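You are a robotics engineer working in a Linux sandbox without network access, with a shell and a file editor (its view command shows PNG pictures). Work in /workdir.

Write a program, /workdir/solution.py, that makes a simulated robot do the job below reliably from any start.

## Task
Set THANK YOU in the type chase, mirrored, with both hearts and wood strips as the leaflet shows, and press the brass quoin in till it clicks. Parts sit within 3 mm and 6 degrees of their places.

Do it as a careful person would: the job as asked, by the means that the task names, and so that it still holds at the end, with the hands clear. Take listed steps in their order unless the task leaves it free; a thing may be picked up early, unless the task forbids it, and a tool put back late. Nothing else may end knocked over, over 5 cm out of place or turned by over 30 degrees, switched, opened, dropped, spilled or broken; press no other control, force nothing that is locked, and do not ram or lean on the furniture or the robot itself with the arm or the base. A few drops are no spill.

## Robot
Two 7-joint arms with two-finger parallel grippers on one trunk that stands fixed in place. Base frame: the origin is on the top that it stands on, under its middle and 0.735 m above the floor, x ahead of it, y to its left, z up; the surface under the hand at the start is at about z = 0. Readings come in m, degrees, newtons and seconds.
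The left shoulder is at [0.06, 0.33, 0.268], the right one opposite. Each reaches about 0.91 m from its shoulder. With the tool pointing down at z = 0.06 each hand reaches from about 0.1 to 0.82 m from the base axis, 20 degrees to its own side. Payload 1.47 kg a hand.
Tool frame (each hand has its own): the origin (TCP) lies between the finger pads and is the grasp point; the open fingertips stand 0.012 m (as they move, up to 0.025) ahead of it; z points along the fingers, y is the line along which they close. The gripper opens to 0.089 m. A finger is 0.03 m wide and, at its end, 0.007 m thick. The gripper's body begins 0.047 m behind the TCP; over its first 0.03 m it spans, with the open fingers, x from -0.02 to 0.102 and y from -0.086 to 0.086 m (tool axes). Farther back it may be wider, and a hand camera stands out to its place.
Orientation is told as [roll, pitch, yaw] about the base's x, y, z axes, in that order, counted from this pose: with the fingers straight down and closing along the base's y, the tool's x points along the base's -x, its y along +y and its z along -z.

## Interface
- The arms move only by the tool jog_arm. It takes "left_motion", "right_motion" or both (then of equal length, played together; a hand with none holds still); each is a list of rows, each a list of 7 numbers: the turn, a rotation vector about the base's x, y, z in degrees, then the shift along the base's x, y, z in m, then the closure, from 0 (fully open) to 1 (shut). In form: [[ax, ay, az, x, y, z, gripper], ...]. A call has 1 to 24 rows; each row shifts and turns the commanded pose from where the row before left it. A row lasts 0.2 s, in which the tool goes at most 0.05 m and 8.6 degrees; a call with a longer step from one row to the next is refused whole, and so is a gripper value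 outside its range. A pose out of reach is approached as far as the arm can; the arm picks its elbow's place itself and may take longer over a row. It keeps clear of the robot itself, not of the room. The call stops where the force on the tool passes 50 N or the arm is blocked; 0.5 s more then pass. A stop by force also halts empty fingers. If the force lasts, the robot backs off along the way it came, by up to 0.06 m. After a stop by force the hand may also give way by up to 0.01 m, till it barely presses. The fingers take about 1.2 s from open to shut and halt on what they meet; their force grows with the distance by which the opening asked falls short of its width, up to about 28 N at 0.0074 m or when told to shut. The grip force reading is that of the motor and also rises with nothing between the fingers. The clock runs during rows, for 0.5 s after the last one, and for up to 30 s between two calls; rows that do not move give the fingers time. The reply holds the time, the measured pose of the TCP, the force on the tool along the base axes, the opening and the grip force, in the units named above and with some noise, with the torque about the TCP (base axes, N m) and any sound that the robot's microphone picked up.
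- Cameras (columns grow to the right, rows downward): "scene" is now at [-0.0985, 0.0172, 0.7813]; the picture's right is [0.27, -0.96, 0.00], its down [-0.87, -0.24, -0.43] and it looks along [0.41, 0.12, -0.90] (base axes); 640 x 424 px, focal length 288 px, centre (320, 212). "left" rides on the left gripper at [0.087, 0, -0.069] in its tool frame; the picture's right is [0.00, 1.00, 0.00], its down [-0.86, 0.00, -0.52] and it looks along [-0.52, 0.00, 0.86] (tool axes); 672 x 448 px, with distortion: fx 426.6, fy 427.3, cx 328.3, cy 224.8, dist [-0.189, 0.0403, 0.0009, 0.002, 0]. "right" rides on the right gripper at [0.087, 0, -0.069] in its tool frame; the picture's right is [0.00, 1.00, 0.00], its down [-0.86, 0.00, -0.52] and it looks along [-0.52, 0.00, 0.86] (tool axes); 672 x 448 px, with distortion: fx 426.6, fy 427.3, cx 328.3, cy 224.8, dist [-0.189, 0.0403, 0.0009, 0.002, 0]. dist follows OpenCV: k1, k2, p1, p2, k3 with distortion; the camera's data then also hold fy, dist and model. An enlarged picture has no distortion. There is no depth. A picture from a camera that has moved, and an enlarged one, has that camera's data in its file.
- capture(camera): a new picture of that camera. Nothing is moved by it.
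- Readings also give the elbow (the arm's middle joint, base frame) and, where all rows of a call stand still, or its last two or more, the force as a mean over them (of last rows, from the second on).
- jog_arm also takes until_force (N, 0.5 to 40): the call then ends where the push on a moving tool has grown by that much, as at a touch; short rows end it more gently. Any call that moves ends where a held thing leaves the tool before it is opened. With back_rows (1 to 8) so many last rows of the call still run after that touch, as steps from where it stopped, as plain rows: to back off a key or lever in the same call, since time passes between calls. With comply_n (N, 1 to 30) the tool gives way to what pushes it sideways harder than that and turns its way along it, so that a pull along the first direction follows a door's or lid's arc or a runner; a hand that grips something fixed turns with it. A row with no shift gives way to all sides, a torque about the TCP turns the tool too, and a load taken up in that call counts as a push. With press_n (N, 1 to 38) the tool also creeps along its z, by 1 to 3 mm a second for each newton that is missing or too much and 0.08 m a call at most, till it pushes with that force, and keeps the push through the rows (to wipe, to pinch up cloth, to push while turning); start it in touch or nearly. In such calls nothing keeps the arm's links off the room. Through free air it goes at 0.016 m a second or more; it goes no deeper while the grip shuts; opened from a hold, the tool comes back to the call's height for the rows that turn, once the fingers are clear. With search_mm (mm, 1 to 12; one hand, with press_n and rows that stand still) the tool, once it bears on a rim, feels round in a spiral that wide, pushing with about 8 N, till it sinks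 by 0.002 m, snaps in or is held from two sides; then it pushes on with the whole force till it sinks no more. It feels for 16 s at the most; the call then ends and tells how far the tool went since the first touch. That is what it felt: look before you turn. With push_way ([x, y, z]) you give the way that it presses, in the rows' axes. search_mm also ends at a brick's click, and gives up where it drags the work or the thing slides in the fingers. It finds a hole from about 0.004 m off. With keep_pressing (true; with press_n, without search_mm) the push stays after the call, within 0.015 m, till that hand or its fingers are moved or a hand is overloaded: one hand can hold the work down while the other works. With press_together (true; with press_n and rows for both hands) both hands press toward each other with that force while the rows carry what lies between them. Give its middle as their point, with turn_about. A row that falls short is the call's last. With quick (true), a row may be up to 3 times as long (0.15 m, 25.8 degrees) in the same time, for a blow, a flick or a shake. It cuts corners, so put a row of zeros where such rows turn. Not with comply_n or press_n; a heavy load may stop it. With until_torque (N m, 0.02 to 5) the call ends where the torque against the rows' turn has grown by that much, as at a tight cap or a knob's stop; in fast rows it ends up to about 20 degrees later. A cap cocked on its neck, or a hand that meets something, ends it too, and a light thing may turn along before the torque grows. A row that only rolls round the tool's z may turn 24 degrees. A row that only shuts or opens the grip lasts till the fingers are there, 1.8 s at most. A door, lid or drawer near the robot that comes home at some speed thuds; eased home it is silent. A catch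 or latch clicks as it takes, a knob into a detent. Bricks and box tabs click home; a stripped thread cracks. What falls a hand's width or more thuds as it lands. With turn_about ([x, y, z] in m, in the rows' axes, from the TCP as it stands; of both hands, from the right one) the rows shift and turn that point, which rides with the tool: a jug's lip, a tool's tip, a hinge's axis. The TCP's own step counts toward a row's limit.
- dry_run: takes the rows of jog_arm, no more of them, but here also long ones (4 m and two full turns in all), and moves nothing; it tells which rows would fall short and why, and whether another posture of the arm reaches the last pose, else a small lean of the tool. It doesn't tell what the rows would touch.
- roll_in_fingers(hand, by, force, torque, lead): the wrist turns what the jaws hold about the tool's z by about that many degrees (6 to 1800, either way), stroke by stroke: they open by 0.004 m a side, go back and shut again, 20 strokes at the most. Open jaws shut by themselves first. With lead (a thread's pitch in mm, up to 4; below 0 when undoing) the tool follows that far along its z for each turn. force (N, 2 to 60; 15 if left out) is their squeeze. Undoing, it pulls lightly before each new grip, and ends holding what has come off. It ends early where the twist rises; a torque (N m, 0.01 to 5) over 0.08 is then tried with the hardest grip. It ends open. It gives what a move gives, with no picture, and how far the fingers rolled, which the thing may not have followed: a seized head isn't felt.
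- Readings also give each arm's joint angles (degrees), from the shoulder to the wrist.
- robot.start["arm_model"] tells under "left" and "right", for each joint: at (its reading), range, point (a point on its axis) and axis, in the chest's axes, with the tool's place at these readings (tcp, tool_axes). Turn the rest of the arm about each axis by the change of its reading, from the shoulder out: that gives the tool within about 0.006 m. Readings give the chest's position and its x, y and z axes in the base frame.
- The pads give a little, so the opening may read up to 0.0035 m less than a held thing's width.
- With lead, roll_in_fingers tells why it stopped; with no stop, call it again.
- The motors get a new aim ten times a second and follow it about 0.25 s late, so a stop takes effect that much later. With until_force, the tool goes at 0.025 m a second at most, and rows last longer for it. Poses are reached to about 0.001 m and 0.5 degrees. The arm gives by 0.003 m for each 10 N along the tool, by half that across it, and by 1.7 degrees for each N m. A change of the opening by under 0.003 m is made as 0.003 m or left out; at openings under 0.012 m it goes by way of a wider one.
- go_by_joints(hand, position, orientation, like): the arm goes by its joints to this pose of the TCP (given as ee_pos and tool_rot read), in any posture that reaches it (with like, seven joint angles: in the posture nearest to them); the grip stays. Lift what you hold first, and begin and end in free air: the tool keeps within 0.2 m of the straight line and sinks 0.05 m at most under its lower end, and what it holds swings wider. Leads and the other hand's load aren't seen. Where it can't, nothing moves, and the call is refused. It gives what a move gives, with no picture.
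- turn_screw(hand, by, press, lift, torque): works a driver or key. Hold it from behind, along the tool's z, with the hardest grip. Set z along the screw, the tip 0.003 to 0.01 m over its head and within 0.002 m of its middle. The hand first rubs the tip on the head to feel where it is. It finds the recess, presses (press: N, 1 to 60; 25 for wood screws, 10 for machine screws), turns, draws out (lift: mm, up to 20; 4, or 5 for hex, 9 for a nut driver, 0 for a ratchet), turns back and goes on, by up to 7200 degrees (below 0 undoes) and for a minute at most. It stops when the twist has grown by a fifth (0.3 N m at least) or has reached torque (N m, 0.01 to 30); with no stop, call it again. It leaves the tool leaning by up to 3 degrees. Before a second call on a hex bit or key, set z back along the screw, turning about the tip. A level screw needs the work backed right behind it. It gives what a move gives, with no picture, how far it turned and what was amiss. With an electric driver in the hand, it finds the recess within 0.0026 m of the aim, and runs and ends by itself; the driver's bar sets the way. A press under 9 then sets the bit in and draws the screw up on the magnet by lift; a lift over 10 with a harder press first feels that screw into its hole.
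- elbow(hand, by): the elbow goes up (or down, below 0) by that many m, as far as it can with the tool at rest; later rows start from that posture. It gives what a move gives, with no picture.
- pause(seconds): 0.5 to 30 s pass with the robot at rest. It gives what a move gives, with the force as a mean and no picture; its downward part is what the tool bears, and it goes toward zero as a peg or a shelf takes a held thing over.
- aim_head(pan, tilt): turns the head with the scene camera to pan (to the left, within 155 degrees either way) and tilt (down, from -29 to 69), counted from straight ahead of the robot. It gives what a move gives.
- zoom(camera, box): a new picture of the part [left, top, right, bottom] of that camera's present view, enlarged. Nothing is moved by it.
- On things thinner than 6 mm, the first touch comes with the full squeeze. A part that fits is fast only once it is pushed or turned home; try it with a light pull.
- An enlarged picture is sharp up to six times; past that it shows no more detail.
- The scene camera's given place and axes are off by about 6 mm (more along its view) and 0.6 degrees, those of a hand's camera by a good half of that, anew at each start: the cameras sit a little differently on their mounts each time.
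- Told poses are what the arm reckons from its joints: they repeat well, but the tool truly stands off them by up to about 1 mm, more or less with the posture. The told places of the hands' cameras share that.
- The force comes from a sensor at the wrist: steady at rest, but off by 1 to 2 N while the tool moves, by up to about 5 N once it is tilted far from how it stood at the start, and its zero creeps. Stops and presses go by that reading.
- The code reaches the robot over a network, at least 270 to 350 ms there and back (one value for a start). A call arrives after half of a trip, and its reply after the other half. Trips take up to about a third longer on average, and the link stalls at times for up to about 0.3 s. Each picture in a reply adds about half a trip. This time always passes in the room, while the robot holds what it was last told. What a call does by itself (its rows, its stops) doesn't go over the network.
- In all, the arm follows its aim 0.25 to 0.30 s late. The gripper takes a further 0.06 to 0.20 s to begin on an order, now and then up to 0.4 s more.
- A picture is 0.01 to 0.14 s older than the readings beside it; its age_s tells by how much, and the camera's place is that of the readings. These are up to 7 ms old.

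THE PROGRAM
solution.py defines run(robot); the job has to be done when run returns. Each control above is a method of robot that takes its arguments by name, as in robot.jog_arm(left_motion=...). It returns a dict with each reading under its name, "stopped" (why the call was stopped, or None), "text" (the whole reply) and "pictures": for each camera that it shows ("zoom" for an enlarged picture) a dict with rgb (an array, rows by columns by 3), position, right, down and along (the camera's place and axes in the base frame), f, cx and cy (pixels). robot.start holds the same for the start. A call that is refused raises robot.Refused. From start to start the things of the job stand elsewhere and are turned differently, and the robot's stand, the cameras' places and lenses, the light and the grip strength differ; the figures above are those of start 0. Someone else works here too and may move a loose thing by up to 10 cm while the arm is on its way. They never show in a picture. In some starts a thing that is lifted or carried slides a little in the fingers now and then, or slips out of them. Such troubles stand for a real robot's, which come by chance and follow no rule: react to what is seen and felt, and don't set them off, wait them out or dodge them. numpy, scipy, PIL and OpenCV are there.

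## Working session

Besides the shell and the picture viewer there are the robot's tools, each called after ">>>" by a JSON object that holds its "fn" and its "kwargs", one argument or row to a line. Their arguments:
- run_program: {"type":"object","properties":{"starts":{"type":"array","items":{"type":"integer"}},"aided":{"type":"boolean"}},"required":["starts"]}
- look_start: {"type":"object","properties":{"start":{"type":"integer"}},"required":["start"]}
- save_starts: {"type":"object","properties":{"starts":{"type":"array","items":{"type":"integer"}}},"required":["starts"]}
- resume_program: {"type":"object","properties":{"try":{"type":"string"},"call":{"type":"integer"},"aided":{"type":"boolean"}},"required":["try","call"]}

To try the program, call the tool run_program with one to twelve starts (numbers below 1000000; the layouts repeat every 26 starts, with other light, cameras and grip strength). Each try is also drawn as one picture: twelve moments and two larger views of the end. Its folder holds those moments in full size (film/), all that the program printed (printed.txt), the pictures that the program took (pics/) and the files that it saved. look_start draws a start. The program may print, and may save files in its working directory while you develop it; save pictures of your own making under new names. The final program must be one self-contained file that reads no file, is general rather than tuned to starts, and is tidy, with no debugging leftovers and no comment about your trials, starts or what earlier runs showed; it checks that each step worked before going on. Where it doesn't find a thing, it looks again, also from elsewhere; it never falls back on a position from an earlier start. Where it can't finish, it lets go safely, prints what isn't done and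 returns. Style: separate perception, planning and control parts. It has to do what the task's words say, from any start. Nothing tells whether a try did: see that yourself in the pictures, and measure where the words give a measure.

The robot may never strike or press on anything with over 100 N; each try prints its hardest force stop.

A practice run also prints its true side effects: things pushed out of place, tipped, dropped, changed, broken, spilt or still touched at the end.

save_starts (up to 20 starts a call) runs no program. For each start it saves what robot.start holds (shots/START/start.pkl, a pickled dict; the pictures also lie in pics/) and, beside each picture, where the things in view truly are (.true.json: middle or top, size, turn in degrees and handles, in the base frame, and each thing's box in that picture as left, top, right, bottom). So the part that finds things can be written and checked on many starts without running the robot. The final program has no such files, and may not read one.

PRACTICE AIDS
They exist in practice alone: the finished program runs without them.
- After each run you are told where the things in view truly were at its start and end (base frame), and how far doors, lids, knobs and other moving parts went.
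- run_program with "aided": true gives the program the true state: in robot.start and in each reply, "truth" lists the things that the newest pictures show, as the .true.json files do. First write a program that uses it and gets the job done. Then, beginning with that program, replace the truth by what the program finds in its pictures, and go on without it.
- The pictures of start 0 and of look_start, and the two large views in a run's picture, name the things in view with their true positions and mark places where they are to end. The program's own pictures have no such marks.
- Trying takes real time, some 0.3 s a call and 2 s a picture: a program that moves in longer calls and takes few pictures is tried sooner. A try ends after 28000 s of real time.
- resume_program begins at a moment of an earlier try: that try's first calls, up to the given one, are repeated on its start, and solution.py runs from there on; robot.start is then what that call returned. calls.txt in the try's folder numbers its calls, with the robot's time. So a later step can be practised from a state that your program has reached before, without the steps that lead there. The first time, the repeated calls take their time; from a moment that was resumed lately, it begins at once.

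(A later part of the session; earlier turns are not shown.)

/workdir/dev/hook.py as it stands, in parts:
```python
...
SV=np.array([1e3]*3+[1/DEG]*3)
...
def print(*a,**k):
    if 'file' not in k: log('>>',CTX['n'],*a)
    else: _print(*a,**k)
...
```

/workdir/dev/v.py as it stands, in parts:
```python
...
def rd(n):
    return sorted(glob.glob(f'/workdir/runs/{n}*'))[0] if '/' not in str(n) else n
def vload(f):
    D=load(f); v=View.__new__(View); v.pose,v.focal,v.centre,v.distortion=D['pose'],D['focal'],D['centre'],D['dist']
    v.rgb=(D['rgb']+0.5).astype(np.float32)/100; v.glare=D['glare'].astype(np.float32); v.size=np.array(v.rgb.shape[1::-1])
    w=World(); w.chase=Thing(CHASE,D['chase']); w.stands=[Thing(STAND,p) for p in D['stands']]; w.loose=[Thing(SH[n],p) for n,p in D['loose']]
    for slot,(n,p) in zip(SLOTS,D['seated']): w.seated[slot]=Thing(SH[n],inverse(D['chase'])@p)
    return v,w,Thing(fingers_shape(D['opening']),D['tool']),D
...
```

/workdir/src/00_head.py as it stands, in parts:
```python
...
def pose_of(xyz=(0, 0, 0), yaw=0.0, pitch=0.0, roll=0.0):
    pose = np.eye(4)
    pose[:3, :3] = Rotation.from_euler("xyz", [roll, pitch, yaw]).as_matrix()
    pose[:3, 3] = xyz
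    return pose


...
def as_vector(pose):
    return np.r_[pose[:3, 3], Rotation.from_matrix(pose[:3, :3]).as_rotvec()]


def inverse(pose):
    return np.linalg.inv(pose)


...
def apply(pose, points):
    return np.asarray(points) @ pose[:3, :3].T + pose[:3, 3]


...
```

```bash
cd /workdir; cat src/21_find.py src/23_world.py; cat dev/v.py
```

```text
# =============================================================================
# Perception: finding things
# =============================================================================

ON_TABLE = np.array([4 * MM, 4 * MM, 2 * MM, 0.5 * DEG, 0.5 * DEG, 5 * DEG])
FROM_AFAR = ON_TABLE * [1, 1, 3, 1.5, 1.5, 1]
GOOD_SUPPORT = 0.72
FAIR_SUPPORT = 0.55


def ramp(value, low, high):
    return ((value - low) / (high - low)).clip(0, 1)


def materials(rgb, glare):
    """Maps of how much each pixel looks like each material."""
    logs = np.log(cv2.GaussianBlur(rgb, (0, 0), 0.6) + 0.03)
    red, yellow = logs[..., 0] - logs[..., 1], logs[..., 1] - logs[..., 2]
    lit = ramp(logs[..., 1], -1.9, -1.5)
    return {
        "wood": ramp(yellow, 0.1, 0.2) * ramp(red, 0.05, 0.12) * ramp(logs[..., 1], -1.4, -1.0),
        "ink": (rgb[..., 1] - 0.6 * rgb[..., 2]),
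        "strip": ramp(red, 0.17, 0.28) * ramp(red, 0.7, 0.55) * ramp(yellow, 0.08, 0.16) * ramp(yellow, 0.6, 0.5) * lit,
        "quoin": np.maximum(ramp(yellow - red, 0.2, 0.35) * ramp(red, -0.1, 0) * lit, glare),
        "chase": ramp(-red, 0.04, 0.18) * lit,
    }


class Stencil:
    """A family of shapes drawn from above in every direction, to be matched with a map."""

    def __init__(self, shapes, material, cell, turn_step, least_score):
        self.shapes, self.material, self.cell, self.least_score = shapes, material, cell, least_score
        self.height = shapes[0].size[2] + (RELIEF / 2 if shapes[0].glyph else -2 * MM)
        rim = 0 if shapes[0].glyph else max(7 * MM, 3 * cell)
        self.half = int(max(np.linalg.norm(s.size[:2] / 2 + rim) for s in shapes) / cell) + 1
        self.entries, patterns, windows = [], [], []
        for shape in shapes:
            period = np.pi / 2 if shape is CHASE else np.pi if shape.reversible else 2 * np.pi
            for yaw in np.arange(0, period - 1e-6, turn_step):
                half = shape.size[:2] / 2
                outlines = shape.glyph or ([half, CHASE_INSIDE / 2] if shape is CHASE else [half])
                window = self.drawn([half + rim], yaw)
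                pattern = self.drawn(outlines, yaw) * (-1 if shape.glyph else 1)
                pattern = (pattern - np.average(pattern, weights=window)) * window
                self.entries.append((shape, yaw))
                patterns.append(pattern / np.linalg.norm(pattern))
                windows.append(window)
        self.patterns, self.windows = np.array(patterns, np.float32).T, np.array(windows, np.float32).T

    def drawn(self, outlines, yaw):
        """Polygons, or rectangles given by their half sizes, filled in."""
        side = 2 * self.half + 1
        polygons = [o if o.ndim == 2 else o * [(1, 1), (1, -1), (-1, -1), (-1, 1)] for o in outlines]
        polygons = [(p @ pose_of(yaw=yaw)[:2, :2].T / self.cell + side / 2) * 6 - 0.5 for p in polygons]
        canvas = cv2.fillPoly(np.zeros((6 * side, 6 * side), np.float32), [p.round().astype(np.int32) for p in polygons], 1)
        return cv2.resize(canvas, (side, side), interpolation=cv2.INTER_AREA).ravel()

    def matches(self, view, centre, radius, blockers):
        """Likely things around a place, the best first."""
        count = int(radius / self.cell) + self.half
        ticks = np.arange(-count, count + 1) * self.cell
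        points = np.stack([*np.meshgrid(centre[0] + ticks, centre[1] + ticks), np.full((len(ticks),) * 2, self.height)], -1)
        pixels = view.project(points)
        blur = max(0.3, 0.35 * self.cell * view.focal[0] / np.linalg.norm(points[count, count] - view.eye))
        shown = view.shows(pixels, 0)
        maps = materials(sample(cv2.GaussianBlur(view.rgb, (0, 0), blur), pixels), sample(view.glare, pixels))
        mask = maps[self.material] * shown
        wide = np.ones((2 * self.half + 1,) * 2, np.uint8)
        mask -= cv2.morphologyEx(mask, cv2.MORPH_OPEN, wide)
        if self.shapes[0].glyph:
            image, likely = maps["ink"] * shown, cv2.blur(mask, (int(0.03 / self.cell),) * 2) > 0.22
        elif self.shapes[0] is CHASE:
            image, likely = mask, (cv2.blur(mask, wide.shape) > 0.025) & (mask < 0.5)
        else:
            image, likely = mask, cv2.blur(mask, (int(0.01 / self.cell),) * 2) > 0.5
        rows, columns = np.nonzero(likely[self.half:-self.half, self.half:-self.half])
        places = points[rows + self.half, columns + self.half]
        keep = (np.linalg.norm(places[:, :2] - centre[:2], axis=1) < radius) & ~hidden(places, view.eye, blockers)
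        rows, columns, places = rows[keep], columns[keep], places[keep]
        patches = np.lib.stride_tricks.sliding_window_view(image.astype(np.float32), wide.shape)
        found = []
        for first in range(0, len(rows), 1000):
            part = slice(first, first + 1000)
            patch = patches[rows[part], columns[part]].reshape(-1, wide.size)
            variance = patch ** 2 @ self.windows - (patch @ self.windows) ** 2 / self.windows.sum(0)
            scores = patch @ self.patterns / np.sqrt(variance.clip(0) + 0.002 * self.windows.sum(0))
            found += [(scores[i, k], k, places[part][i]) for i, k in enumerate(scores.argmax(1))
                      if scores[i, k] > self.least_score]
        things = []
        for score, entry, place in sorted(found, key=lambda match: -match[0]):
            shape, yaw = self.entries[entry]
            thing = Thing(shape, pose_of((*place[:2], 0), yaw), score)
            near = [t for t in things if apart(t.pose, thing.pose) < 0.4 * shape.size.max()]
            if len(near) < 2 and all(t.shape is not shape and t.support < score + 0.1 for t in near):
                things.append(thing)
        return things


@functools.cache
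def stencils():
    return [Stencil(list(BLOCKS.values()), "wood", 1.5 * MM, 6 * DEG, 0.68),
            Stencil([STRIP], "strip", 3 * MM, 3 * DEG, 0.74),
            Stencil([QUOIN], "quoin", 2 * MM, 8 * DEG, 0.74),
            Stencil([CHASE], "chase", 4 * MM, 3 * DEG, 0.5)]


def turned_to_lugs(view, chase):
    """The chase turned by quarters so that its lugs lie where the picture is green."""
    lugs, beside = (block_of(xs, (-61, -59, -57), [13]) * MM for xs in ((-31, -28, 28, 31), (-45, -12, 12, 45)))

    def greenness(pose, points):
        colours = sample(view.rgb, view.project(apply(pose, points))[None])[0] + 0.03
        return np.log(colours[:, 1] / colours[:, 0]).mean()

    poses = [chase.pose @ pose_of(yaw=quarter * np.pi / 2) for quarter in range(4)]
    return Thing(CHASE, max(poses, key=lambda pose: greenness(pose, lugs) - greenness(pose, beside)))


def detect(view, shapes, centre, radius, blockers, spread=ON_TABLE, expected=()):
    """The things of these shapes' families that lie on the table around a place."""
    matches = [Thing(thing.shape, thing.pose, 0.7) for thing in expected]
    for stencil in stencils():
        if stencil.shapes[0] in shapes:
            matches += stencil.matches(view, centre, radius, blockers)
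    fitted = []
    for match in matches:
        if match.shape is CHASE:
            rough = spread * [1.8, 1.8, 1, 1, 1, 1]
            thing = locate(view, turned_to_lugs(view, locate(view, match, rough, blockers)), rough, blockers)
        else:
            thing = locate(view, match, spread, blockers)
        if thing.support > GOOD_SUPPORT and Outline(view, thing, ()).share > 0.85:
            fitted.append((thing.support + match.support, thing))
    things = []
    for _, thing in sorted(fitted, key=lambda entry: -entry[0]):
        if all(apart(thing.pose, other.pose) > 0.02 for other in things):
            things.append(thing)
    return things


class Lines:
    """The straight lines in a picture without distortion."""

    DIRECTIONS = 18

    def __init__(self, view, blockers):
        self.view = view
        grey = (view.rgb.mean(-1).clip(0) ** 0.6 * 170).clip(0, 255).astype(np.uint8)
        ends = cv2.createLineSegmentDetector(quant=1.0).detect(grey)[0].reshape(-1, 2, 2)
        ends = ends[np.linalg.norm(ends[:, 1] - ends[:, 0], axis=1) > 14]
        self.ends = ends[~hidden(view.plane_points(ends.mean(1), -0.01), view.eye, blockers)]
        directions = self.direction_of(self.ends[:, 1] - self.ends[:, 0])
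        self.distances = []
        for direction in range(self.DIRECTIONS):
            near = abs((directions - direction - 0.5 + self.DIRECTIONS / 2) % self.DIRECTIONS - self.DIRECTIONS / 2) < 1
            canvas = cv2.polylines(np.ones(grey.shape, np.uint8), list(self.ends[near].round().astype(np.int32)), False, 0)
            self.distances.append(cv2.distanceTransform(canvas, cv2.DIST_L2, 3))
        self.distances = np.array(self.distances)

    def direction_of(self, vectors):
        return np.arctan2(vectors[..., 1], vectors[..., 0]) / np.pi % 1 * self.DIRECTIONS

    def covered_length(self, pixels, along, tolerance):
        """How many different cells of the picture have an outline's point on a line."""
        column, row = np.moveaxis(pixels.round().clip(0, self.view.size - 1).astype(int), -1, 0)
        direction = self.direction_of(along).astype(int) % self.DIRECTIONS
        on_line = self.view.shows(pixels) & (self.distances[direction, row, column] <= tolerance)
        cells = np.sort(on_line * (row // 8 * 1000 + column // 8), axis=-1)
        return (np.diff(cells, axis=-1) > 0).sum(-1)

    def stand_guesses(self):
        """Poses at which the foot or the top edge of a leaflet lies along one of the long lines."""
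        poses = []
        for ends, (depth, height) in itertools.product(self.ends, ((-0.0965, 0), (0.055, 0.265))):
            a, b = self.view.plane_points(ends, height)
            spare = STAND.size[0] - np.linalg.norm(b - a)
            if -0.02 < spare < 0.32 and np.linalg.norm(a[:2]) < 1.1:
                for yaw in np.arctan2(b[1] - a[1], b[0] - a[0]) + np.array([0, np.pi]):
                    edge = pose_of((a + b) / 2, yaw)
                    poses += [edge @ pose_of((x, -depth, -height))
                              for x in np.linspace(-spare / 2, spare / 2, int(spare / 0.012) + 3)]
        return np.array(poses).reshape(-1, 4, 4)


def find_stands(view):
    """The leaflets on their stands, the plainest first."""
    stands = []
    point, tangent = STAND.samples[::5, 0], STAND.samples[::5, 1]
    while True:
        lines = Lines(view, stands)
        poses = lines.stand_guesses()
        pixels, ahead = (view.project(points @ poses[:, :3, :3].swapaxes(1, 2) + poses[:, None, :3, 3])
                         for points in (point, point + MM * tangent))
        tried, best, best_merit = [], None, 0
        for pose in poses[np.argsort(-lines.covered_length(pixels, ahead - pixels, 2.5))]:
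            if len(tried) == 12:
                break
            if any(apart(pose, other.pose) < 0.17 for other in stands) or any(
                    abs(pose - other).max() < 0.05 for other in tried):
                continue
            tried.append(pose)
            stand = locate(view, Thing(STAND, pose), [0.012, 0.012, 2 * MM, 0.3 * DEG, 0.3 * DEG, 2 * DEG], stands)
            outline = Outline(view, stand, stands)
            covered, whole = (lines.covered_length(outline.pixels, outline.along, t) for t in (1.5, np.inf))
            stand.support = covered / max(whole, 1)
            if covered - 0.5 * whole > best_merit:
                best, best_merit = stand, covered - 0.5 * whole
        if best_merit < 5:
            return stands
        stands.append(best)


HAND_CAMERA = pose_of((0.087, 0, -0.069), pitch=-31 * DEG) @ pose_of(yaw=90 * DEG)


def hand_camera_mount(picture, opening):
    """The true pose of a hand's camera in the tool frame, from where it sees the fingers."""
    fingers = locate(View(picture, HAND_CAMERA), Thing(fingers_shape(opening), np.eye(4)), [0.01] * 3 + [0.6 * DEG] * 3)
    return inverse(fingers.pose) @ HAND_CAMERA


def locate_held(view, shape, tool, tool_in_part, fingers):
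    """A part between the fingers, which may have slid or turned along their pads."""
    expected, axes = Thing(shape, tool @ inverse(tool_in_part)), abs(tool_in_part[:3, :3])
    fits = [locate(view, expected, np.r_[axes @ [slide, 1.5 * MM, slide], axes @ [0.5 * DEG, turn, 0.7 * DEG]], [fingers])
            for slide, turn in ((3 * MM, 4 * DEG), (10 * MM, 20 * DEG))]
    return fits[1] if fits[1].support > fits[0].support + 0.05 else fits[0]


def camera_correction(camera_pose, as_seen, as_they_are):
    """The move of a camera that brings the things that it saw onto their better known places."""
    pairs = [(apply(a.pose, [0, 0, a.shape.size[2]]), apply(b.pose, [0, 0, b.shape.size[2]]))
             for a in as_seen for b in as_they_are if a.shape is b.shape and apart(a.pose, b.pose) < 0.04]
    if len(pairs) < 3:
        return np.eye(4)
    seen, known = np.array(pairs).swapaxes(0, 1)
    rays = unit(apply(inverse(camera_pose), seen))
    spread = np.array([6 * MM, 6 * MM, 15 * MM, 0.6 * DEG, 0.6 * DEG, 0.6 * DEG])

    def misfit(change):
        return np.r_[(unit(apply(inverse(camera_pose @ nudge(change * spread)), known)) - rays).ravel() / 0.002, change]

    change = least_squares(misfit, np.zeros(6), loss="soft_l1").x
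    return camera_pose @ nudge(change * spread) @ inverse(camera_pose)


# =============================================================================
# Perception: what is known
# =============================================================================

def settled(part):
    """A fitted part with its slight errors taken out if it lies flat on the table."""
    if part.shape is STRIP and tilt_of(part.pose) > 120 * DEG:
        part = Thing(STRIP, part.pose @ pose_of((0, 0, STRIP.size[2]), roll=np.pi), part.support)
    flat = abs(part.centre[2] - part.shape.size[2] / 2) < 4 * MM and tilt_of(part.pose) < 5 * DEG
    return Thing(part.shape, level(part.pose), part.support) if flat else part


def misplacement(slot, part):
    """How far the middle of a part is from its place in a slot, along each axis, and by what angle it is turned."""
    turn = min(np.linalg.norm(as_vector(pose)[3:]) for pose in part.likenesses())
    return part.centre - slot.centre, turn


def lies_in(slot, part):
    """Whether a part lies well in its slot; a strip or the quoin may still need its push."""
    offset, turn = misplacement(slot, part)
    if slot.shape is STRIP:
        return abs(offset[[0, 2]]).max() < 4 * MM and -16 * MM < offset[1] < 3 * MM and turn < 8 * DEG
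    if slot.shape is QUOIN:
        return abs(offset[:2]).max() < 3 * MM and offset[2] < 8 * MM and turn < 10 * DEG
    return abs(offset).max() < 2.5 * MM and turn < 3.5 * DEG


class World:
    """What is known of the things on the table."""

    def __init__(self):
        self.chase = None
        self.stands = []
        self.loose = []
        self.seated = {}        # for each filled slot, its part as posed in the chase
        self.lost = {}          # things that are not where they were last seen, and whether they may have fallen
        self.places = []        # where the job's things have been seen

    def in_chase(self, thing):
        """A thing that is posed in the chase, posed on the table."""
        return Thing(thing.shape, self.chase.pose @ thing.pose)

    def over_chase(self, points):
        return abs(apply(inverse(self.chase.pose), points)[..., :2] / CHASE.size[:2]).max(-1) < 0.5

    def around(self, part):
        """The other things of the job."""
        others = [other for other in self.loose if other is not part and other not in self.lost]
        return [self.chase, *others, *map(self.in_chase, self.seated.values())]

    def work_area(self, spacing):
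        """A grid of places between those where the job's things have lain."""
        corners = np.array(self.places)
        grid = np.stack(np.meshgrid(*map(np.arange, corners.min(0), corners.max(0), (spacing, spacing))), -1).reshape(-1, 2)
        sides = ConvexHull(corners).equations
        return grid[(grid @ sides[:, :2].T + sides[:, 2]).max(1) < 0]

    def note(self, thing, pose):
        thing.pose = pose
        self.lost.pop(thing, None)

    def note_chase(self, view, blockers):
        """Bring the chase up to date, and tell whether it was seen."""
        blockers = [*blockers, *self.stands, *self.around(None)[1:]]
        found = [locate(view, self.chase, ON_TABLE * [2, 2, 1, 1, 1, 0.4], blockers)]
        if found[0].support < GOOD_SUPPORT:
            found = detect(view, [CHASE], self.chase.centre, 0.15, blockers)
        if found:
            self.note(self.chase, level(found[0].pose))
        return bool(found)

    def note_seated(self, view, slot, blockers, least_support=FAIR_SUPPORT):
        """Bring the part in a slot up to date, and tell whether it was seen."""
        others = [self.in_chase(part) for other, part in self.seated.items() if other is not slot]
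        spread = [3 * MM, 3 * MM, 3 * MM, 3 * DEG, DEG if slot.shape is STRIP else 3 * DEG, 2 * DEG]
        part = locate(view, self.in_chase(self.seated[slot]), spread, [*blockers, self.chase, *others])
        if part.support > least_support:
            self.seated[slot] = Thing(slot.shape, inverse(self.chase.pose) @ part.pose, part.support)
        return part.support > least_support

    def review_open_line(self, view, blockers):
        """Take back those parts of the unfinished line that something has pushed out of place."""
        filled = [slot for slot in SLOTS if slot in self.seated]
        for slot in itertools.takewhile(lambda slot: slot.shape.glyph, filled[::-1]):
            if self.note_seated(view, slot, blockers, 0.85) and not lies_in(slot, self.seated[slot]):
                self.unseat(slot)

    def unseat(self, slot):
        """Count the part in a slot, and those after it, as loose again."""
        for later in [other for other in SLOTS[SLOTS.index(slot):] if other in self.seated]:
            self.loose.append(self.in_chase(self.seated.pop(later)))
            if later is slot:
                self.lost[self.loose[-1]] = True

    def adopt(self, slot, part):
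        """Count a loose part as seated if it happens to lie in the slot, and tell whether it does."""
        in_chase = Thing(part.shape, inverse(self.chase.pose) @ part.pose)
        if lies_in(slot, in_chase):
            self.loose.remove(part)
            self.seated[slot] = in_chase
        return slot in self.seated

    def note_loose(self, view, centre, blockers, but=None):
        """Bring the parts that lie flat on the table around a place up to date, and tell which were seen."""
        expected = [part for part in self.loose if np.linalg.norm(part.centre - centre) < 0.1 and tilt_of(part.pose) < DEG]
        seen = []
        for found in map(settled, detect(view, PARTS, centre, 0.13, [*blockers, *self.stands], ON_TABLE * 1.5, expected)):
            alike = [part for part in self.loose if part.shape is found.shape and part not in [but, *seen]]
            part = min(alike, key=lambda part: apart(part.pose, found.pose), default=None)
            if part and apart(part.pose, found.pose) < 0.2 and not self.over_chase(found.centre):
                self.note(part, min(found.likenesses(), key=lambda pose: abs(pose - part.pose).sum()))
                seen.append(part)
        return seen

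    def note_part(self, view, part, blockers):
        """Bring one loose part up to date, however it lies, and tell whether it was seen."""
        if part in self.note_loose(view, part.centre, blockers):
            return True
        things, blockers, found = self.around(part), [*blockers, *self.stands], None
        if self.lost.get(part):
            found = find_fallen(view, part, things, blockers)
        elif part not in self.lost:
            found = locate(view, part, ANY_WAY, [*things, *blockers])
            found = found if found.support > FAIR_SUPPORT else None
        if found:
            self.note(part, min(settled(found).likenesses(), key=lambda pose: abs(pose - part.pose).sum()))
        return bool(found)

    def missing(self):
        """The shapes that the open slots need beyond the loose parts."""
        needed = [slot.shape for slot in SLOTS if slot not in self.seated]
        for part in self.loose:
            needed.remove(part.shape)
        return needed

    def take_stock(self, sightings, known_before):
        """Choose the chase and the loose parts from what several views have shown. Parts that none showed are lost."""
        sightings = sorted(sightings, key=lambda thing: -thing.support)
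        chase = next((thing for thing in sightings if thing.shape is CHASE), None)
        self.chase, self.loose, self.lost = chase and Thing(CHASE, level(chase.pose)), [], {}
        if not chase:
            return
        on_table = [Thing(part.shape, level(part.pose), part.support) for part in sightings if not self.over_chase(part.centre)]
        for part in on_table + known_before:
            if part.shape in self.missing() and all(apart(part.pose, other.pose) > 0.02 for other in self.loose):
                self.loose.append(part)
        self.lost = {part: True for part in known_before if part in self.loose}
        self.places += [thing.pose[:2, 3] for thing in [self.chase, *self.loose] if thing not in self.lost]

    def all_in_sight(self):
        return bool(self.chase) and not self.missing() and not self.lost


from t import *
SH={**BLOCKS,'strip':STRIP,'quoin':QUOIN}
def rd(n):
    return sorted(glob.glob(f'/workdir/runs/{n}*'))[0] if '/' not in str(n) else n
def vload(f):
    D=load(f); v=View.__new__(View); v.pose,v.focal,v.centre,v.distortion=D['pose'],D['focal'],D['centre'],D['dist']
    v.rgb=(D['rgb']+0.5).astype(np.float32)/100; v.glare=D['glare'].astype(np.float32); v.size=np.array(v.rgb.shape[1::-1])
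    w=World(); w.chase=Thing(CHASE,D['chase']); w.stands=[Thing(STAND,p) for p in D['stands']]; w.loose=[Thing(SH[n],p) for n,p in D['loose']]
    for slot,(n,p) in zip(SLOTS,D['seated']): w.seated[slot]=Thing(SH[n],inverse(D['chase'])@p)
    return v,w,Thing(fingers_shape(D['opening']),D['tool']),D
if __name__=='__main__':
    d=rd(sys.argv[1]); fs=sorted(glob.glob(d+'/v*.pkl')); ims=[]
    sel=[fs[int(a)] if a[0]=='-' else f'{d}/v{int(a):03d}.pkl' for a in sys.argv[2:]] or fs
    for f in sel:
        v,w,fg,D=vload(f); T=[w.chase,*w.loose,*map(w.in_chase,w.seated.values()),*w.stands]
        im=draw(v,T,T+[fg],text=False); cv2.putText(im,f[-7:-4],(5,20),0,0.7,(0,255,255),2); ims.append(im)
    sheet(ims,cols=min(3,len(ims)),sc=0.9)
def pics(d):
    out=[]
    for f in sorted(glob.glob(rd(d)+'/pics/*.json')):
        if 'true' in f: continue
        p=json.load(open(f)); g=glob.glob(f[:-5]+'.png')+glob.glob(f[:-5]+'.jpg')
        p['rgb']=cv2.imread(g[0])[...,::-1].copy(); p['file']=f.split('/')[-1]; out.append(p)
    return out
```

```bash
cd /workdir/dev; cat t.py; ls ../runs/025_start2/pics | head -30; python3 v.py 025_start1 221 230 233 235 236 261 && cp ../pics/a.png ../pics/b.png 2>/dev/null; ls ../pics | head; ls pics 2>/dev/null | head
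```

```text
import sys,pickle,glob,time,json; sys.path.insert(0,'/workdir/dev')
from sol import *
import sol
np.set_printoptions(suppress=True,linewidth=200,precision=2)
def load(f): return pickle.load(open(f,'rb'))
def toolpose(st,h):
    T=pose_of(st[h+'_ee_pos'],*np.radians(st[h+'_tool_rot'])[::-1]); return T@TOOL_DOWN
def shape_of(n):
    if 'letter' in n: return BLOCKS[n[7].upper()]
    for k,s in (('heart',BLOCKS['heart']),('strip',STRIP),('quoin',QUOIN),('chase',CHASE),('leaflet',STAND)):
        if k in n: return s
def things_of(truth): return [Thing(shape_of(t['name']),pose_of((*t['centre'][:2],t['foot_top_z'][0]),np.radians(t['yaw']))) for t in truth if shape_of(t['name'])]
def draw(view,things,blockers=(),gain=128,text=True):
    im=np.ascontiguousarray((view.rgb*gain).clip(0,255).astype(np.uint8)[...,::-1])
    for t in things:
        o=Outline(view,t,[b for b in blockers if b is not t])
        for u in o.pixels: cv2.circle(im,tuple(int(a) for a in np.round(u*16)),10,(255,0,255),-1,cv2.LINE_AA,4)
        if text and len(o.pixels): cv2.putText(im,f'{t.shape.name} {t.support:.2f}',tuple(int(a) for a in o.pixels.min(0)),0,0.45,(0,255,255),1)
    return im
def sheet(ims,f='/workdir/pics/a.png',cols=3,sc=0.9):
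    ims=[cv2.resize(i,(int(672*sc),int(448*sc)),interpolation=cv2.INTER_AREA) for i in ims]
    while len(ims)%cols: ims.append(ims[0]*0)
    cv2.imwrite(f,np.vstack([np.hstack(ims[i:i+cols]) for i in range(0,len(ims),cols)]))
SV=np.array([1e3]*3+[1/DEG]*3)
SURVEY={int(d.split('start')[1]):d for d in glob.glob('/workdir/runs/009_*')+glob.glob('/workdir/runs/010_*')}
NOM=np.eye(4); NOM[:3,:3]=Rotation.from_matrix(np.c_[[0,1,0],[-.857,0,-.515],[-.515,0,.857]]).as_matrix(); NOM[:3,3]=[.087,0,-.069]
def sview(pic): return View(pic,told_camera(pic))
000_left.json
000_left.png
000_right.json
000_right.png
000_scene.json
000_scene.png
017_scene.json
017_scene.png
018_zoom.json
018_zoom.png
019_zoom.json
019_zoom.png
020_zoom.json
020_zoom.png
021_zoom.json
021_zoom.png
022_zoom.json
022_zoom.png
031_left.json
031_left.png
050_right.json
050_right.png
069_left.json
069_left.png
078_left.json
078_left.png
086_left.json
086_left.png
094_left.json
094_left.png
a.png
b.png
lay0.png
lay1.png
lay2.png
m.png
m2.png
```

View /workdir/pics/a.png

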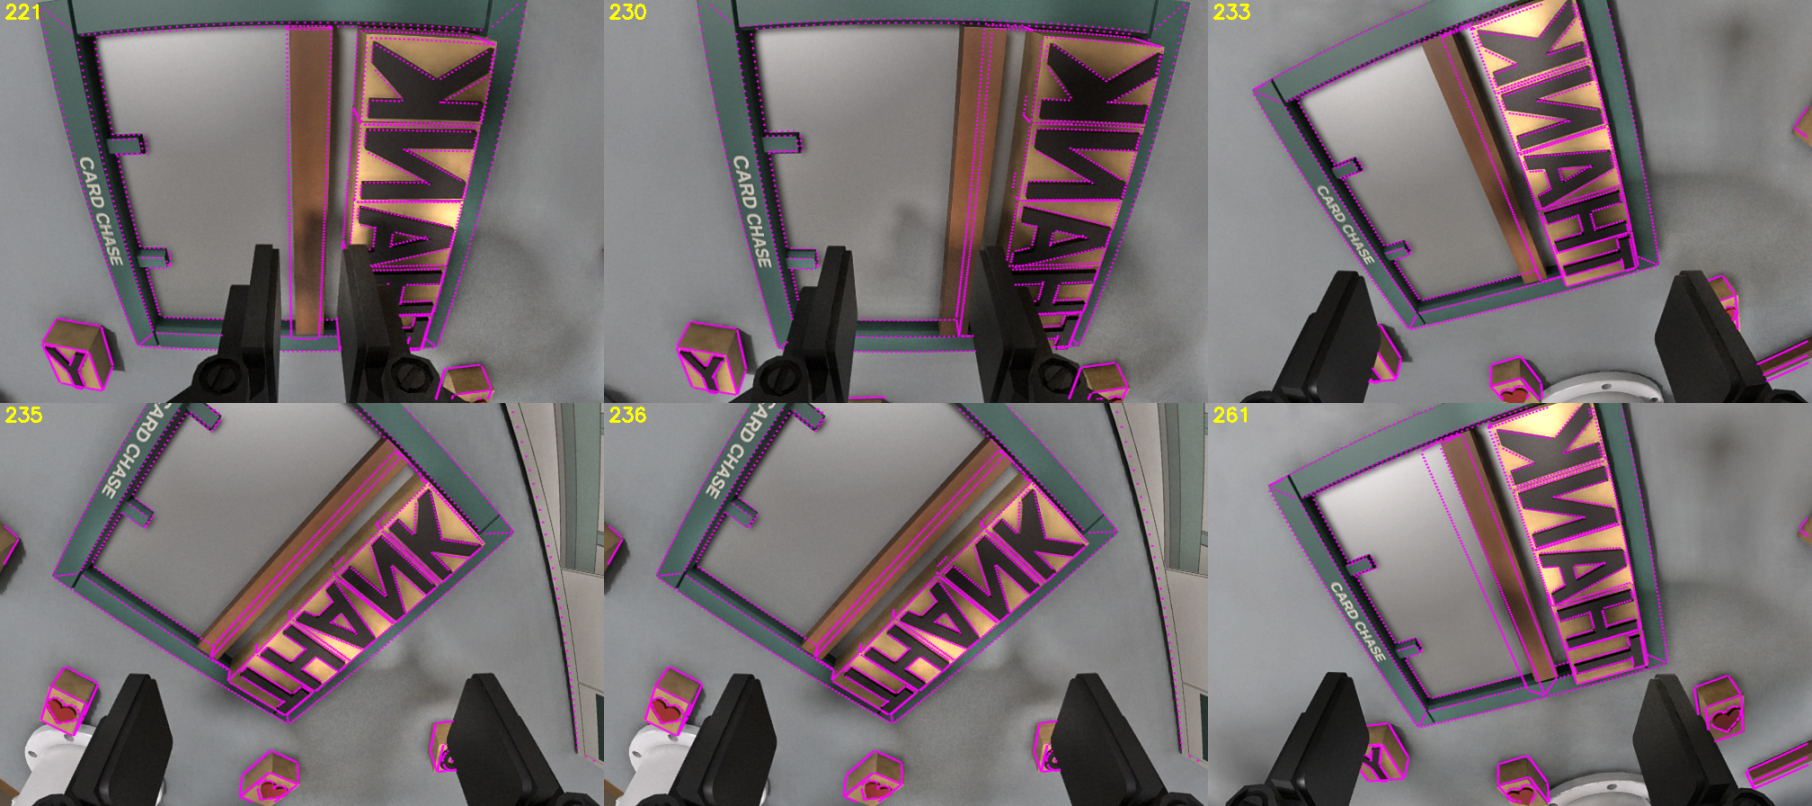

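View /workdir/runs/025_start1/film.png

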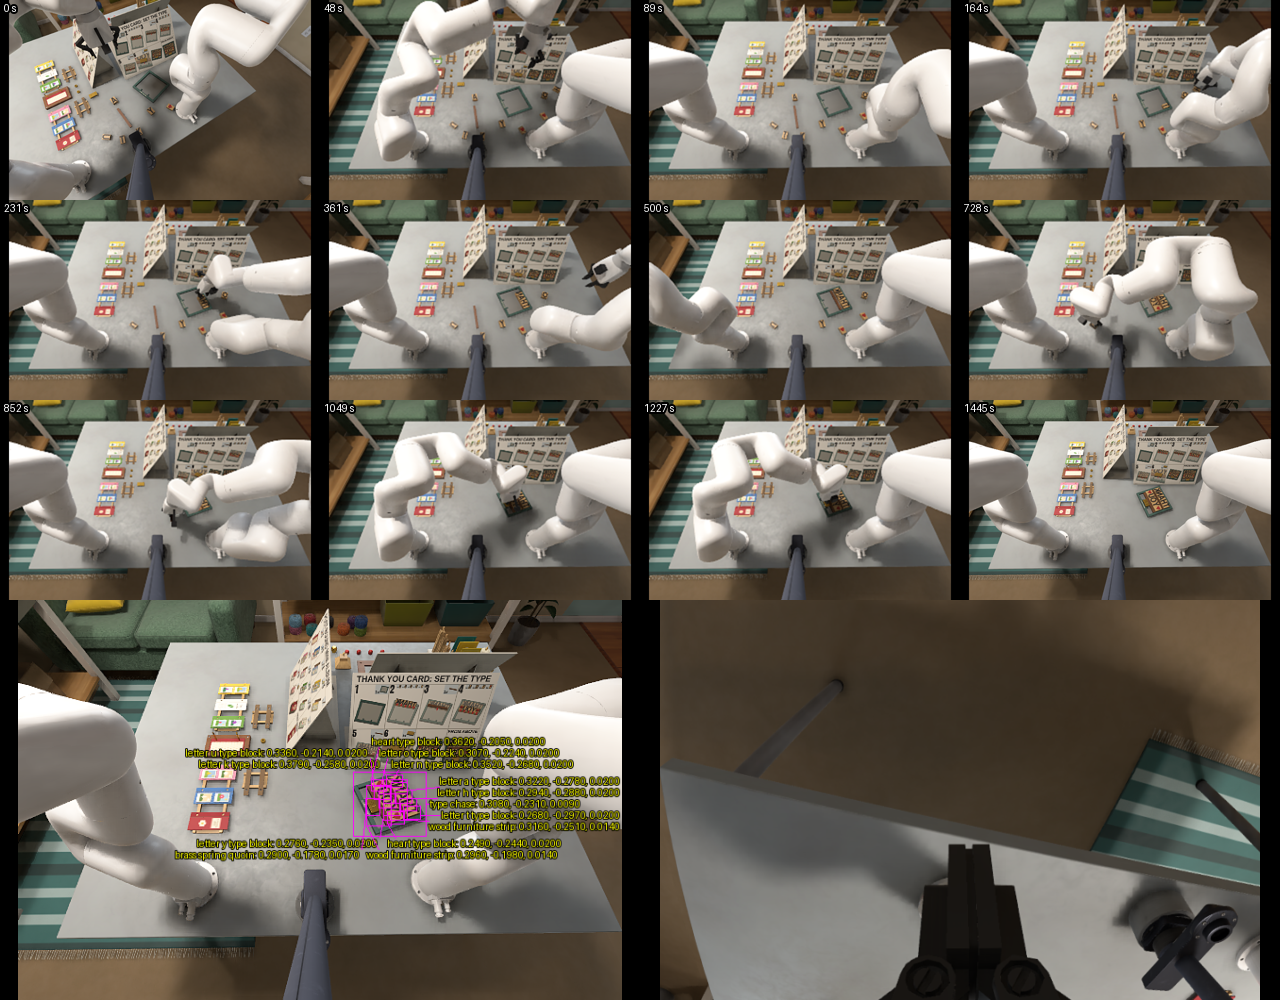

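```bash
cd /workdir; grep -n -B1 -A7 'seated 221\|seated 270\|held 433\|seated 473' runs/025_start1/log.txt | cut -c1-160; sed -n 220,232p runs/025_start1/calls.txt | cut -c1-260; sed -n 503,510p runs/025_start1/calls.txt | cut -c1-300
```

```text
56-    feel 218 [0.0 0.0 -21.5] T [-0.8 10.2 48.3] [-0.2, 0.1, 1.0]
57:  seated 221 strip [-0.0 -8.7 0.3] 0.8 0.96
58-    feel 226 [0.0 0.0 -22.0] T [-0.9 -25.0 36.7] [0.1, 0.3, 0.4]
59-  seated 230 strip [0.0 0.0 0.0] UNSEEN
60-  seated 233 strip [0.0 0.0 0.0] UNSEEN
61-  seated 235 strip [0.0 0.0 0.0] UNSEEN
62->> 235 Setback: the strip does not lie in its place.
63-  seated 236 K [0.9 -0.1 1.0] UNSEEN
64-  seated 236 N [0.5 0.6 0.2] 0.4 0.87
--
78-    feel 266 [0.0 0.0 -22.0] - [0.6 -24.8 36.5] [0.2, 0.1, 1.0]
79:  seated 270 strip [-0.4 -5.8 -0.9] 3.2 0.71
80-    feel 273 [0.0 0.0 -22.0] - [0.9 -22.3 36.7] [0.1, 0.8, 1.2]
81-  seated 277 strip [-0.4 0.0 -0.3] 1.3 0.67
82-heart 277 l 4.1 from [203, -396, 10] t0 to [262, -81] t0 lean 30
83-    feel 283 [-0.0 -0.0 -26.0] - [141.4 120.0 33.2] [0.4, 0.8, -0.8]
84-  held 288 [-0.1 -0.3 0.8 0.1 -0.0 -0.1] 0.80
85-    feel 290 [0.0 0.0 -38.0] T [-14.8 -147.6 33.3] [0.0, 0.2, -0.3]
86-heart 292 l 0.9 from [262, -80, 10] t0
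--
136-    feel 429 [-0.0 -0.0 -26.0] - [18.0 -166.9 30.9] [0.2, 0.7, 0.2]
137:  held 433 [0.1 -0.1 0.0 0.0 0.1 0.2] 0.78
138-    feel 435 [0.0 0.0 -21.5] T [-0.2 -46.0 49.1] [0.6, 0.8, 1.0]
139->> 435 Setback: the strip does not go down.
140-  held 438 [-0.1 0.1 -0.2 0.0 0.0 0.1] 0.82
141-    feel 440 [0.0 0.0 -38.0] T [17.2 -166.2 31.0] [-0.4, 0.1, 1.5]
142-  seated 445 heart [0.3 0.3 0.9] 0.1 0.97
143-  seated 445 U [1.2 -0.5 0.7] UNSEEN
144-  seated 445 O [0.6 0.5 0.6] 0.3 0.96
--
150-    feel 470 [0.0 0.0 -31.0] T [0.1 -54.0 39.6] [-0.5, 0.5, 0.1]
151:  seated 473 strip [0.5 -11.8 -1.1] 1.4 1.00
152-    feel 478 [0.0 0.0 -22.0] - [0.3 -84.2 36.7] [-0.4, 0.8, 0.2]
153-  seated 482 strip [2.0 0.3 -0.0] 1.6 0.72
154-quoin 482 l 1.5 from [437, 109, 8] t0
155-    feel 488 [-0.0 -0.0 -26.0] - [-236.1 -278.8 35.3] [-0.4, 0.7, -0.1]
156-  held 493 [0.4 -0.0 -0.8 0.0 -1.2 -0.0] 0.96
157-    feel 495 [0.0 0.0 -31.0] T [1.0 -56.6 46.1] [-1.4, 0.9, -1.2]
158-  seated 498 quoin [0.6 -0.8 1.3] 0.9 0.98
220 451.6 s jog_arm
221 452.0 s capture
222 453.9 s go_by_joints
223 455.4 s jog_arm
224 455.7 s capture
225 457.3 s jog_arm
226 461.3 s jog_arm
227 465.4 s jog_arm
228 466.4 s jog_arm
229 467.9 s jog_arm
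230 468.2 s capture
231 470.0 s go_by_joints
232 471.9 s jog_arm
503 1017.0 s jog_arm
504 1019.5 s jog_arm
505 1021.9 s jog_arm
506 1024.4 s jog_arm
507 1026.8 s jog_arm
508 1028.3 s jog_arm
509 1029.6 s jog_arm
510 1034.2 s go_by_joints
```

```bash
cd /workdir; cat src/33_plan.py
```

```text
# =============================================================================
# Planning: transfers
# =============================================================================

ENTRY_GAP = 4 * MM              # a block is lowered this far from its neighbours, then slid up to them
STRIP_GAP = 10.5 * MM           # room for a finger between a strip and the line before it
STRIP_LEAN = 15 * DEG
CARRYING_CEILING = 0.09


def entry_poses(slot):
    """Where in the chase a part may be lowered to, the best first."""
    if slot.shape is STRIP:
        apart_from_line, edge = shifted(slot.pose, y=-STRIP_GAP), pose_of((0, -STRIP.size[1] / 2, 0))
        return [apart_from_line @ edge @ pose_of(roll=STRIP_LEAN) @ inverse(edge), shifted(apart_from_line, z=6.5 * MM)]
    return [slot.pose if slot.shape is QUOIN else shifted(slot.pose, -ENTRY_GAP, -ENTRY_GAP)]


def pushing_poses(shape):
    """Openings and poses of the fingertips, in a part, for pushing it home; the best first.

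    A strip is pushed with the back of one finger, the quoin is pressed with the ends of both.
    """
    if shape is QUOIN:
        return [(0.0, pose_of((0, 0, QUOIN.size[2]), yaw)) for yaw in (0, np.pi / 2)]
    return [(opening, pose_of((0, -STRIP.size[1] / 2, height), roll=-lean) @ pose_of((0, -FINGER_THICKNESS - opening / 2, 0)))
            for opening, height, lean in ((38 * MM, 4 * MM, 0), (0.0, 7.5 * MM, 20 * DEG))]


@dataclass(eq=False)
class Goal:
    """Where one hand lets go of a part."""
    hand: str
    grip: Grip
    posture: np.ndarray     # over the place
    pose: np.ndarray        # the part's; in the chase if there is a slot
    slot: Thing
    cost: float


@dataclass(eq=False)
class Transfer:
    """How a part is taken, and where it is brought."""
    part: Thing
    turned: bool            # whether it is taken as if it lay the other way round
    posture: np.ndarray     # over the part
    goal: Goal
    cost: float


@dataclass(eq=False)
class Touch:
    """How one hand pushes a part home; the poses are the tool's, in the chase."""
    hand: str
    posture: np.ndarray
    opening: float
    start: np.ndarray
    end: np.ndarray
    cost: float


class Planner:
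    """Chooses hands, grips and postures in the world as it is known."""

    def __init__(self, world):
        self.world = world
        self.letdowns = []      # hands and tool poses that did not work

    @property
    def floor(self):
        return max([ABOVE_PARTS] + [part.top + 5 * MM for part in self.world.loose])

    def hovering(self, pose, bottom):
        """A pose raised so that whatever reaches down to that height passes over everything."""
        return shifted(pose, z=self.floor + 10 * MM - bottom)

    def space(self, hand, opening, load=()):
        return Space(hand, self.world.stands, opening, load, floor=self.floor)

    def distrust(self, hand, tool):
        return 3 * sum(hand == other and apart(tool, pose) < 0.012 and abs(tool - pose).max() < 0.15
                       for other, pose in self.letdowns)

    def reach(self, hand, part, grip, near=None):
        """The posture over a part for a grip, and its cost."""
        tool = part.pose @ grip.tool
        posture, cost = self.space(hand, grip.opening).reach(self.hovering(tool, part.bottom), [tool], near)
        return posture, cost + self.distrust(hand, tool)

    def reach_among(self, neighbours, hand, part, grip, near=None):
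        tool = part.pose @ grip.tool
        gap = hand_gap(tool, grip.opening, neighbours) if excess_lean(tool) < 2 * DEG else 0
        if gap < MM:
            return None, np.inf
        posture, cost = self.reach(hand, part, grip, near)
        return posture, cost + 100 * max(5 * MM - gap, 0)

    def carrying_route(self, shape, goal, start):
        """A route with a part in the hand, close to the table where that is possible."""
        space = self.space(goal.hand, goal.grip.opening, goal.grip.load(shape))
        return space.route(start, goal.posture, CARRYING_CEILING) or space.route(start, goal.posture)

    def first_feasible(self, transfers):
        transfers = sorted((t for t in transfers if t.cost < np.inf), key=lambda t: t.cost)[:4]
        return next((t for t in transfers if self.carrying_route(t.part.shape, t.goal, t.posture)), None)

    def slot_goals(self, slot, busy_hand):
        for hand, grip in itertools.product(HANDS, setting_grips(slot.shape)):
            for rank, entry in enumerate(entry_poses(slot)):
                posture, cost = self.reach(hand, self.world.in_chase(Thing(slot.shape, entry)), grip)
                if posture is not None:
                    yield Goal(hand, grip, posture, entry, slot, cost + grip.cost + 0.5 * rank + 0.1 * (hand != busy_hand))

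    def direct_transfers(self, part, goals, neighbours):
        for goal, (turned, pose) in itertools.product(goals, enumerate(part.likenesses())):
            posture, cost = self.reach_among(neighbours, goal.hand, Thing(part.shape, pose), goal.grip, goal.posture)
            yield Transfer(part, bool(turned), posture, goal, cost + goal.cost)

    def spots(self, shape, neighbours):
        """Poses on bare table between the job's things, the handiest first."""
        poses = np.array([pose_of((*place, 0), yaw) for place in self.world.work_area(0.025)
                          for yaw in np.arange(6) * np.pi / 3])
        x, y = shape.size[:2] / 2
        outline = block_of(np.linspace(-x, x, 3 + int(x / 0.01)), (-y, 0, y), [6 * MM])
        points = outline @ poses[:, :3, :3].swapaxes(1, 2) + poses[:, None, :3, 3]
        room = np.min([thing.distances(points).min(1) for thing in neighbours + self.world.stands], axis=0)
        room[self.world.over_chase(poses[:, :3, 3])] = 0
        reaches = np.array([np.linalg.norm(poses[:, :2, 3] - SHOULDER[hand][:2], axis=1) for hand in HANDS])
        from_post = np.linalg.norm(poses[:, :2, 3], axis=1)
        costs = ((0.3 - reaches.min(0)).clip(0) + (reaches.max(0) - 0.65).clip(0) + (0.2 - from_post).clip(0)
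                 - room.clip(max=0.04))
        return [poses[k] for k in np.argsort(costs, kind="stable") if room[k] > 0.02][:300:5]

    def table_goal(self, neighbours, hand, shape, grip, rest, spot, near):
        pose = spot @ grip.landing(shape, rest)
        posture, cost = self.reach_among(neighbours, hand, Thing(shape, pose), grip, near)
        return Goal(hand, grip, posture, pose, None, cost + excess_lean(rest @ grip.tool))

    def best_picks(self, part, neighbours):
        """The few best ways to take a part for putting it elsewhere: cost, hand, grip, rest and posture."""
        picks = []
        for grip, hand in itertools.product(moving_grips(part), HANDS):
            if len(picks) == 4 and grip.cost > picks[-1][0]:
                break
            rest = best_rest(part, grip)
            posture, cost = (None, 0) if rest is None else self.reach_among(neighbours, hand, part, grip)
            if posture is not None:
                picks.append((cost + grip.cost + 2 * excess_lean(rest @ grip.tool), hand, grip, rest, posture))
                picks = sorted(picks, key=lambda pick: pick[0])[:4]
        return picks

    def staged_transfer(self, part, goals):
        """A transfer to a spot from which the part can go on to its slot."""
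        neighbours, transfers = self.world.around(part), []
        picks = self.best_picks(part, neighbours)
        for spot in self.spots(part.shape, neighbours) if picks else ():
            onward = min((t.cost for t in self.direct_transfers(Thing(part.shape, spot), goals, neighbours)), default=0)
            for cost, hand, grip, rest, posture in picks if onward < np.inf else ():
                goal = self.table_goal(neighbours, hand, part.shape, grip, rest, spot, posture)
                if goal.posture is not None:
                    transfers.append(Transfer(part, False, posture, goal, 1 + cost + goal.cost + onward))
            if len(transfers) > 12:
                break
        return self.first_feasible(transfers)

    def transfer(self, slot, busy_hand):
        """The best way to bring one of the fitting loose parts to a slot, or nearer to it."""
        goals = list(self.slot_goals(slot, busy_hand))
        parts = [part for part in self.world.loose if part.shape is slot.shape and goals]
        parts = [part for part in parts if self.world.over_chase(part.centre)] or parts
        options = [self.first_feasible(t for part in parts
                                       for t in self.direct_transfers(part, goals, self.world.around(part)))]
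        if not options[0] or options[0].cost > 2:
            options += [self.staged_transfer(part, goals) for part in parts]
        return min(filter(None, options), key=lambda t: t.cost, default=None)

    def aside(self, part, hand, grip, posture):
        """A goal on the table, close by, for a part that is in the hand."""
        neighbours, tool = self.world.around(part), tool_pose(hand, posture)
        rest = min(RESTS, key=lambda rest: lean_of(rest @ grip.tool) + (rest is not RESTS[0]) * MOST_LEAN)
        goals = [self.table_goal(neighbours, hand, part.shape, grip, rest, spot, posture) for spot in self.spots(part.shape, neighbours)]
        goals = sorted((goal for goal in goals if goal.posture is not None), key=lambda goal: goal.cost + 3 * apart(goal.pose, tool))
        return next((goal for goal in goals[:4] if self.carrying_route(part.shape, goal, posture)), None)

    def viewpoints(self, place, busy_hand, posture):
        """Hands and postures for looking down at a place from different sides, the handiest first."""
        options = []
        for yaw in np.arange(6) * np.pi / 3:
            tools = [pose_of((*place[:2], height), yaw) @ pose_of((-short, 0, 0)) @ TOOL_DOWN
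                     for height, short in ((0.12, 0), (0.13, 0.05), (0.22, 0.09))]
            found = []
            for hand, (rank, tool) in itertools.product(HANDS, enumerate(tools)):
                there, cost = self.space(hand, FULL_OPENING).reach(tool, [])
                if there is not None:
                    effort = abs(there - posture) @ LEVERS if hand == busy_hand else 2
                    found.append((cost + 0.5 * rank + effort + self.distrust(hand, tool), hand, there))
            options += sorted(found, key=lambda option: option[0])[:1]
        return [option[1:] for option in sorted(options, key=lambda option: option[0])]

    def touch(self, slot, busy_hand):
        """The best way to push the part in a slot home."""
        offset = misplacement(slot, self.world.seated[slot])[0]
        back = offset + (0, 0, 8 * MM) if slot.shape is QUOIN else (0, offset[1] - 4 * MM, 0)
        touches = []
        for hand, yaw, (rank, (opening, tips)) in itertools.product(HANDS, (0, np.pi), enumerate(pushing_poses(slot.shape))):
            end = slot.pose @ tips @ pose_of((0, 0, fingertip(opening)), yaw) @ TOOL_DOWN
            start = shifted(end, *back)
            low = [self.world.chase.pose @ pose for pose in (start, end)]
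            posture, cost = self.space(hand, opening).reach(self.hovering(low[0], (slot.pose @ tips)[2, 3] - 10 * MM), low)
            cost += self.distrust(hand, low[0]) + 0.4 * rank + 0.3 * (hand != busy_hand)
            touches.append(Touch(hand, posture, opening, start, end, cost))
        return min((t for t in touches if t.posture is not None), key=lambda t: t.cost, default=None)
```

```bash
cd /workdir/dev; cat > tr.py <<'E'
from v import *
d=rd(sys.argv[1]); key=sys.argv[2]
for n in sys.argv[3:]:
    v,w,fg,D=vload(f'{d}/v{int(n):03d}.pkl')
    T=D['truth']; c=[t for t in T if 'chase' in t['name']]
    C=pose_of((*c[0]['centre'][:2],0),np.radians(c[0]['yaw'])) if c else D['chase']
    print(n,'chase err',(as_vector(inverse(C)@D['chase'])*SV)[[0,1,5]],'tool',apply(inverse(C),D['tool'][:3,3])*1e3,[((apply(inverse(C),t['centre'])*1e3).round(1).tolist(),t['yaw']-c[0]['yaw'] if c else t['yaw'],t['tilt']) for t in T if key in t['name'] and np.linalg.norm(np.array(t['centre'][:2])-C[:2,3])<0.13])
E
python3 tr.py 025_start1 strip 216 221 224 230 233 261 264 270 271 277 433 438 473 476 482; python3 v.py 025_start1 224 230 264 270 271 277
```

```text
216 chase err [0.09 1.27 0.6 ] tool [ 0.09 11.92 77.8 ] [([-0.2, 11.7, 53.0], 180.0, 0)]
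221 chase err [-0.2   1.03  0.54] tool [-0.87 11.3  81.4 ] [([-1.1, 12.0, 14.0], 181.0, 0)]
224 chase err [-0.78  0.73  0.55] tool [ -0.65 -24.31  79.8 ] [([-1.1, 12.0, 14.0], 181.0, 0)]
230 chase err [-0.47  0.56  0.63] tool [  0.4  -11.14  80.  ] [([-0.5, 10.8, 14.0], 180.0, 0)]
233 chase err [-0.18  0.74  0.55] tool [ -1.12  21.33 120.1 ] [([-0.5, 10.8, 14.0], 180.0, 0)]
261 chase err [-0.74  0.68  0.71] tool [ -0.81   8.1  119.8 ] [([-1.1, 12.0, 14.0], 180.0, 0)]
264 chase err [-0.78  1.01  0.39] tool [ -0.27 -23.81  79.8 ] [([-1.1, 12.0, 14.0], 180.0, 0)]
270 chase err [-0.56  0.73  0.47] tool [  0.58 -12.15  79.  ] [([-0.5, 13.9, 14.0], 180.0, 0)]
271 chase err [-0.66  0.38  0.43] tool [  0.58 -12.15  79.  ] [([-0.5, 13.9, 14.0], 180.0, 0)]
277 chase err [-0.68  0.39  0.43] tool [  0.58 -11.83  78.9 ] [([-0.4, 20.2, 14.0], 180.0, 0)]
433 chase err [-0.28  1.18  0.52] tool [  0.2  -44.28  77.2 ] [([-1.4, 20.6, 14.0], 180.0, 0), ([0.5, -44.6, 52.0], 1.0, 0)]
438 chase err [-0.4   0.84  0.57] tool [  19.18 -165.46   77.9 ] [([-1.4, 20.6, 14.0], 180.0, 0)]
473 chase err [-0.8   0.85  0.51] tool [ -0.94 -65.99  83.3 ] [([-1.4, 20.6, 14.0], 180.0, 0), ([0.5, -47.8, 14.0], 0.0, 0)]
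476 chase err [-0.6   0.38  0.52] tool [  0.53 -83.84  80.1 ] [([-1.4, 20.6, 14.0], 180.0, 0), ([0.5, -47.8, 14.0], 0.0, 0)]
482 chase err [-0.61  0.45  0.41] tool [  0.3  -68.53  79.3 ] [([-1.4, 20.6, 14.0], 180.0, 0), ([0.6, -35.1, 14.0], 0.0, 0)]
```

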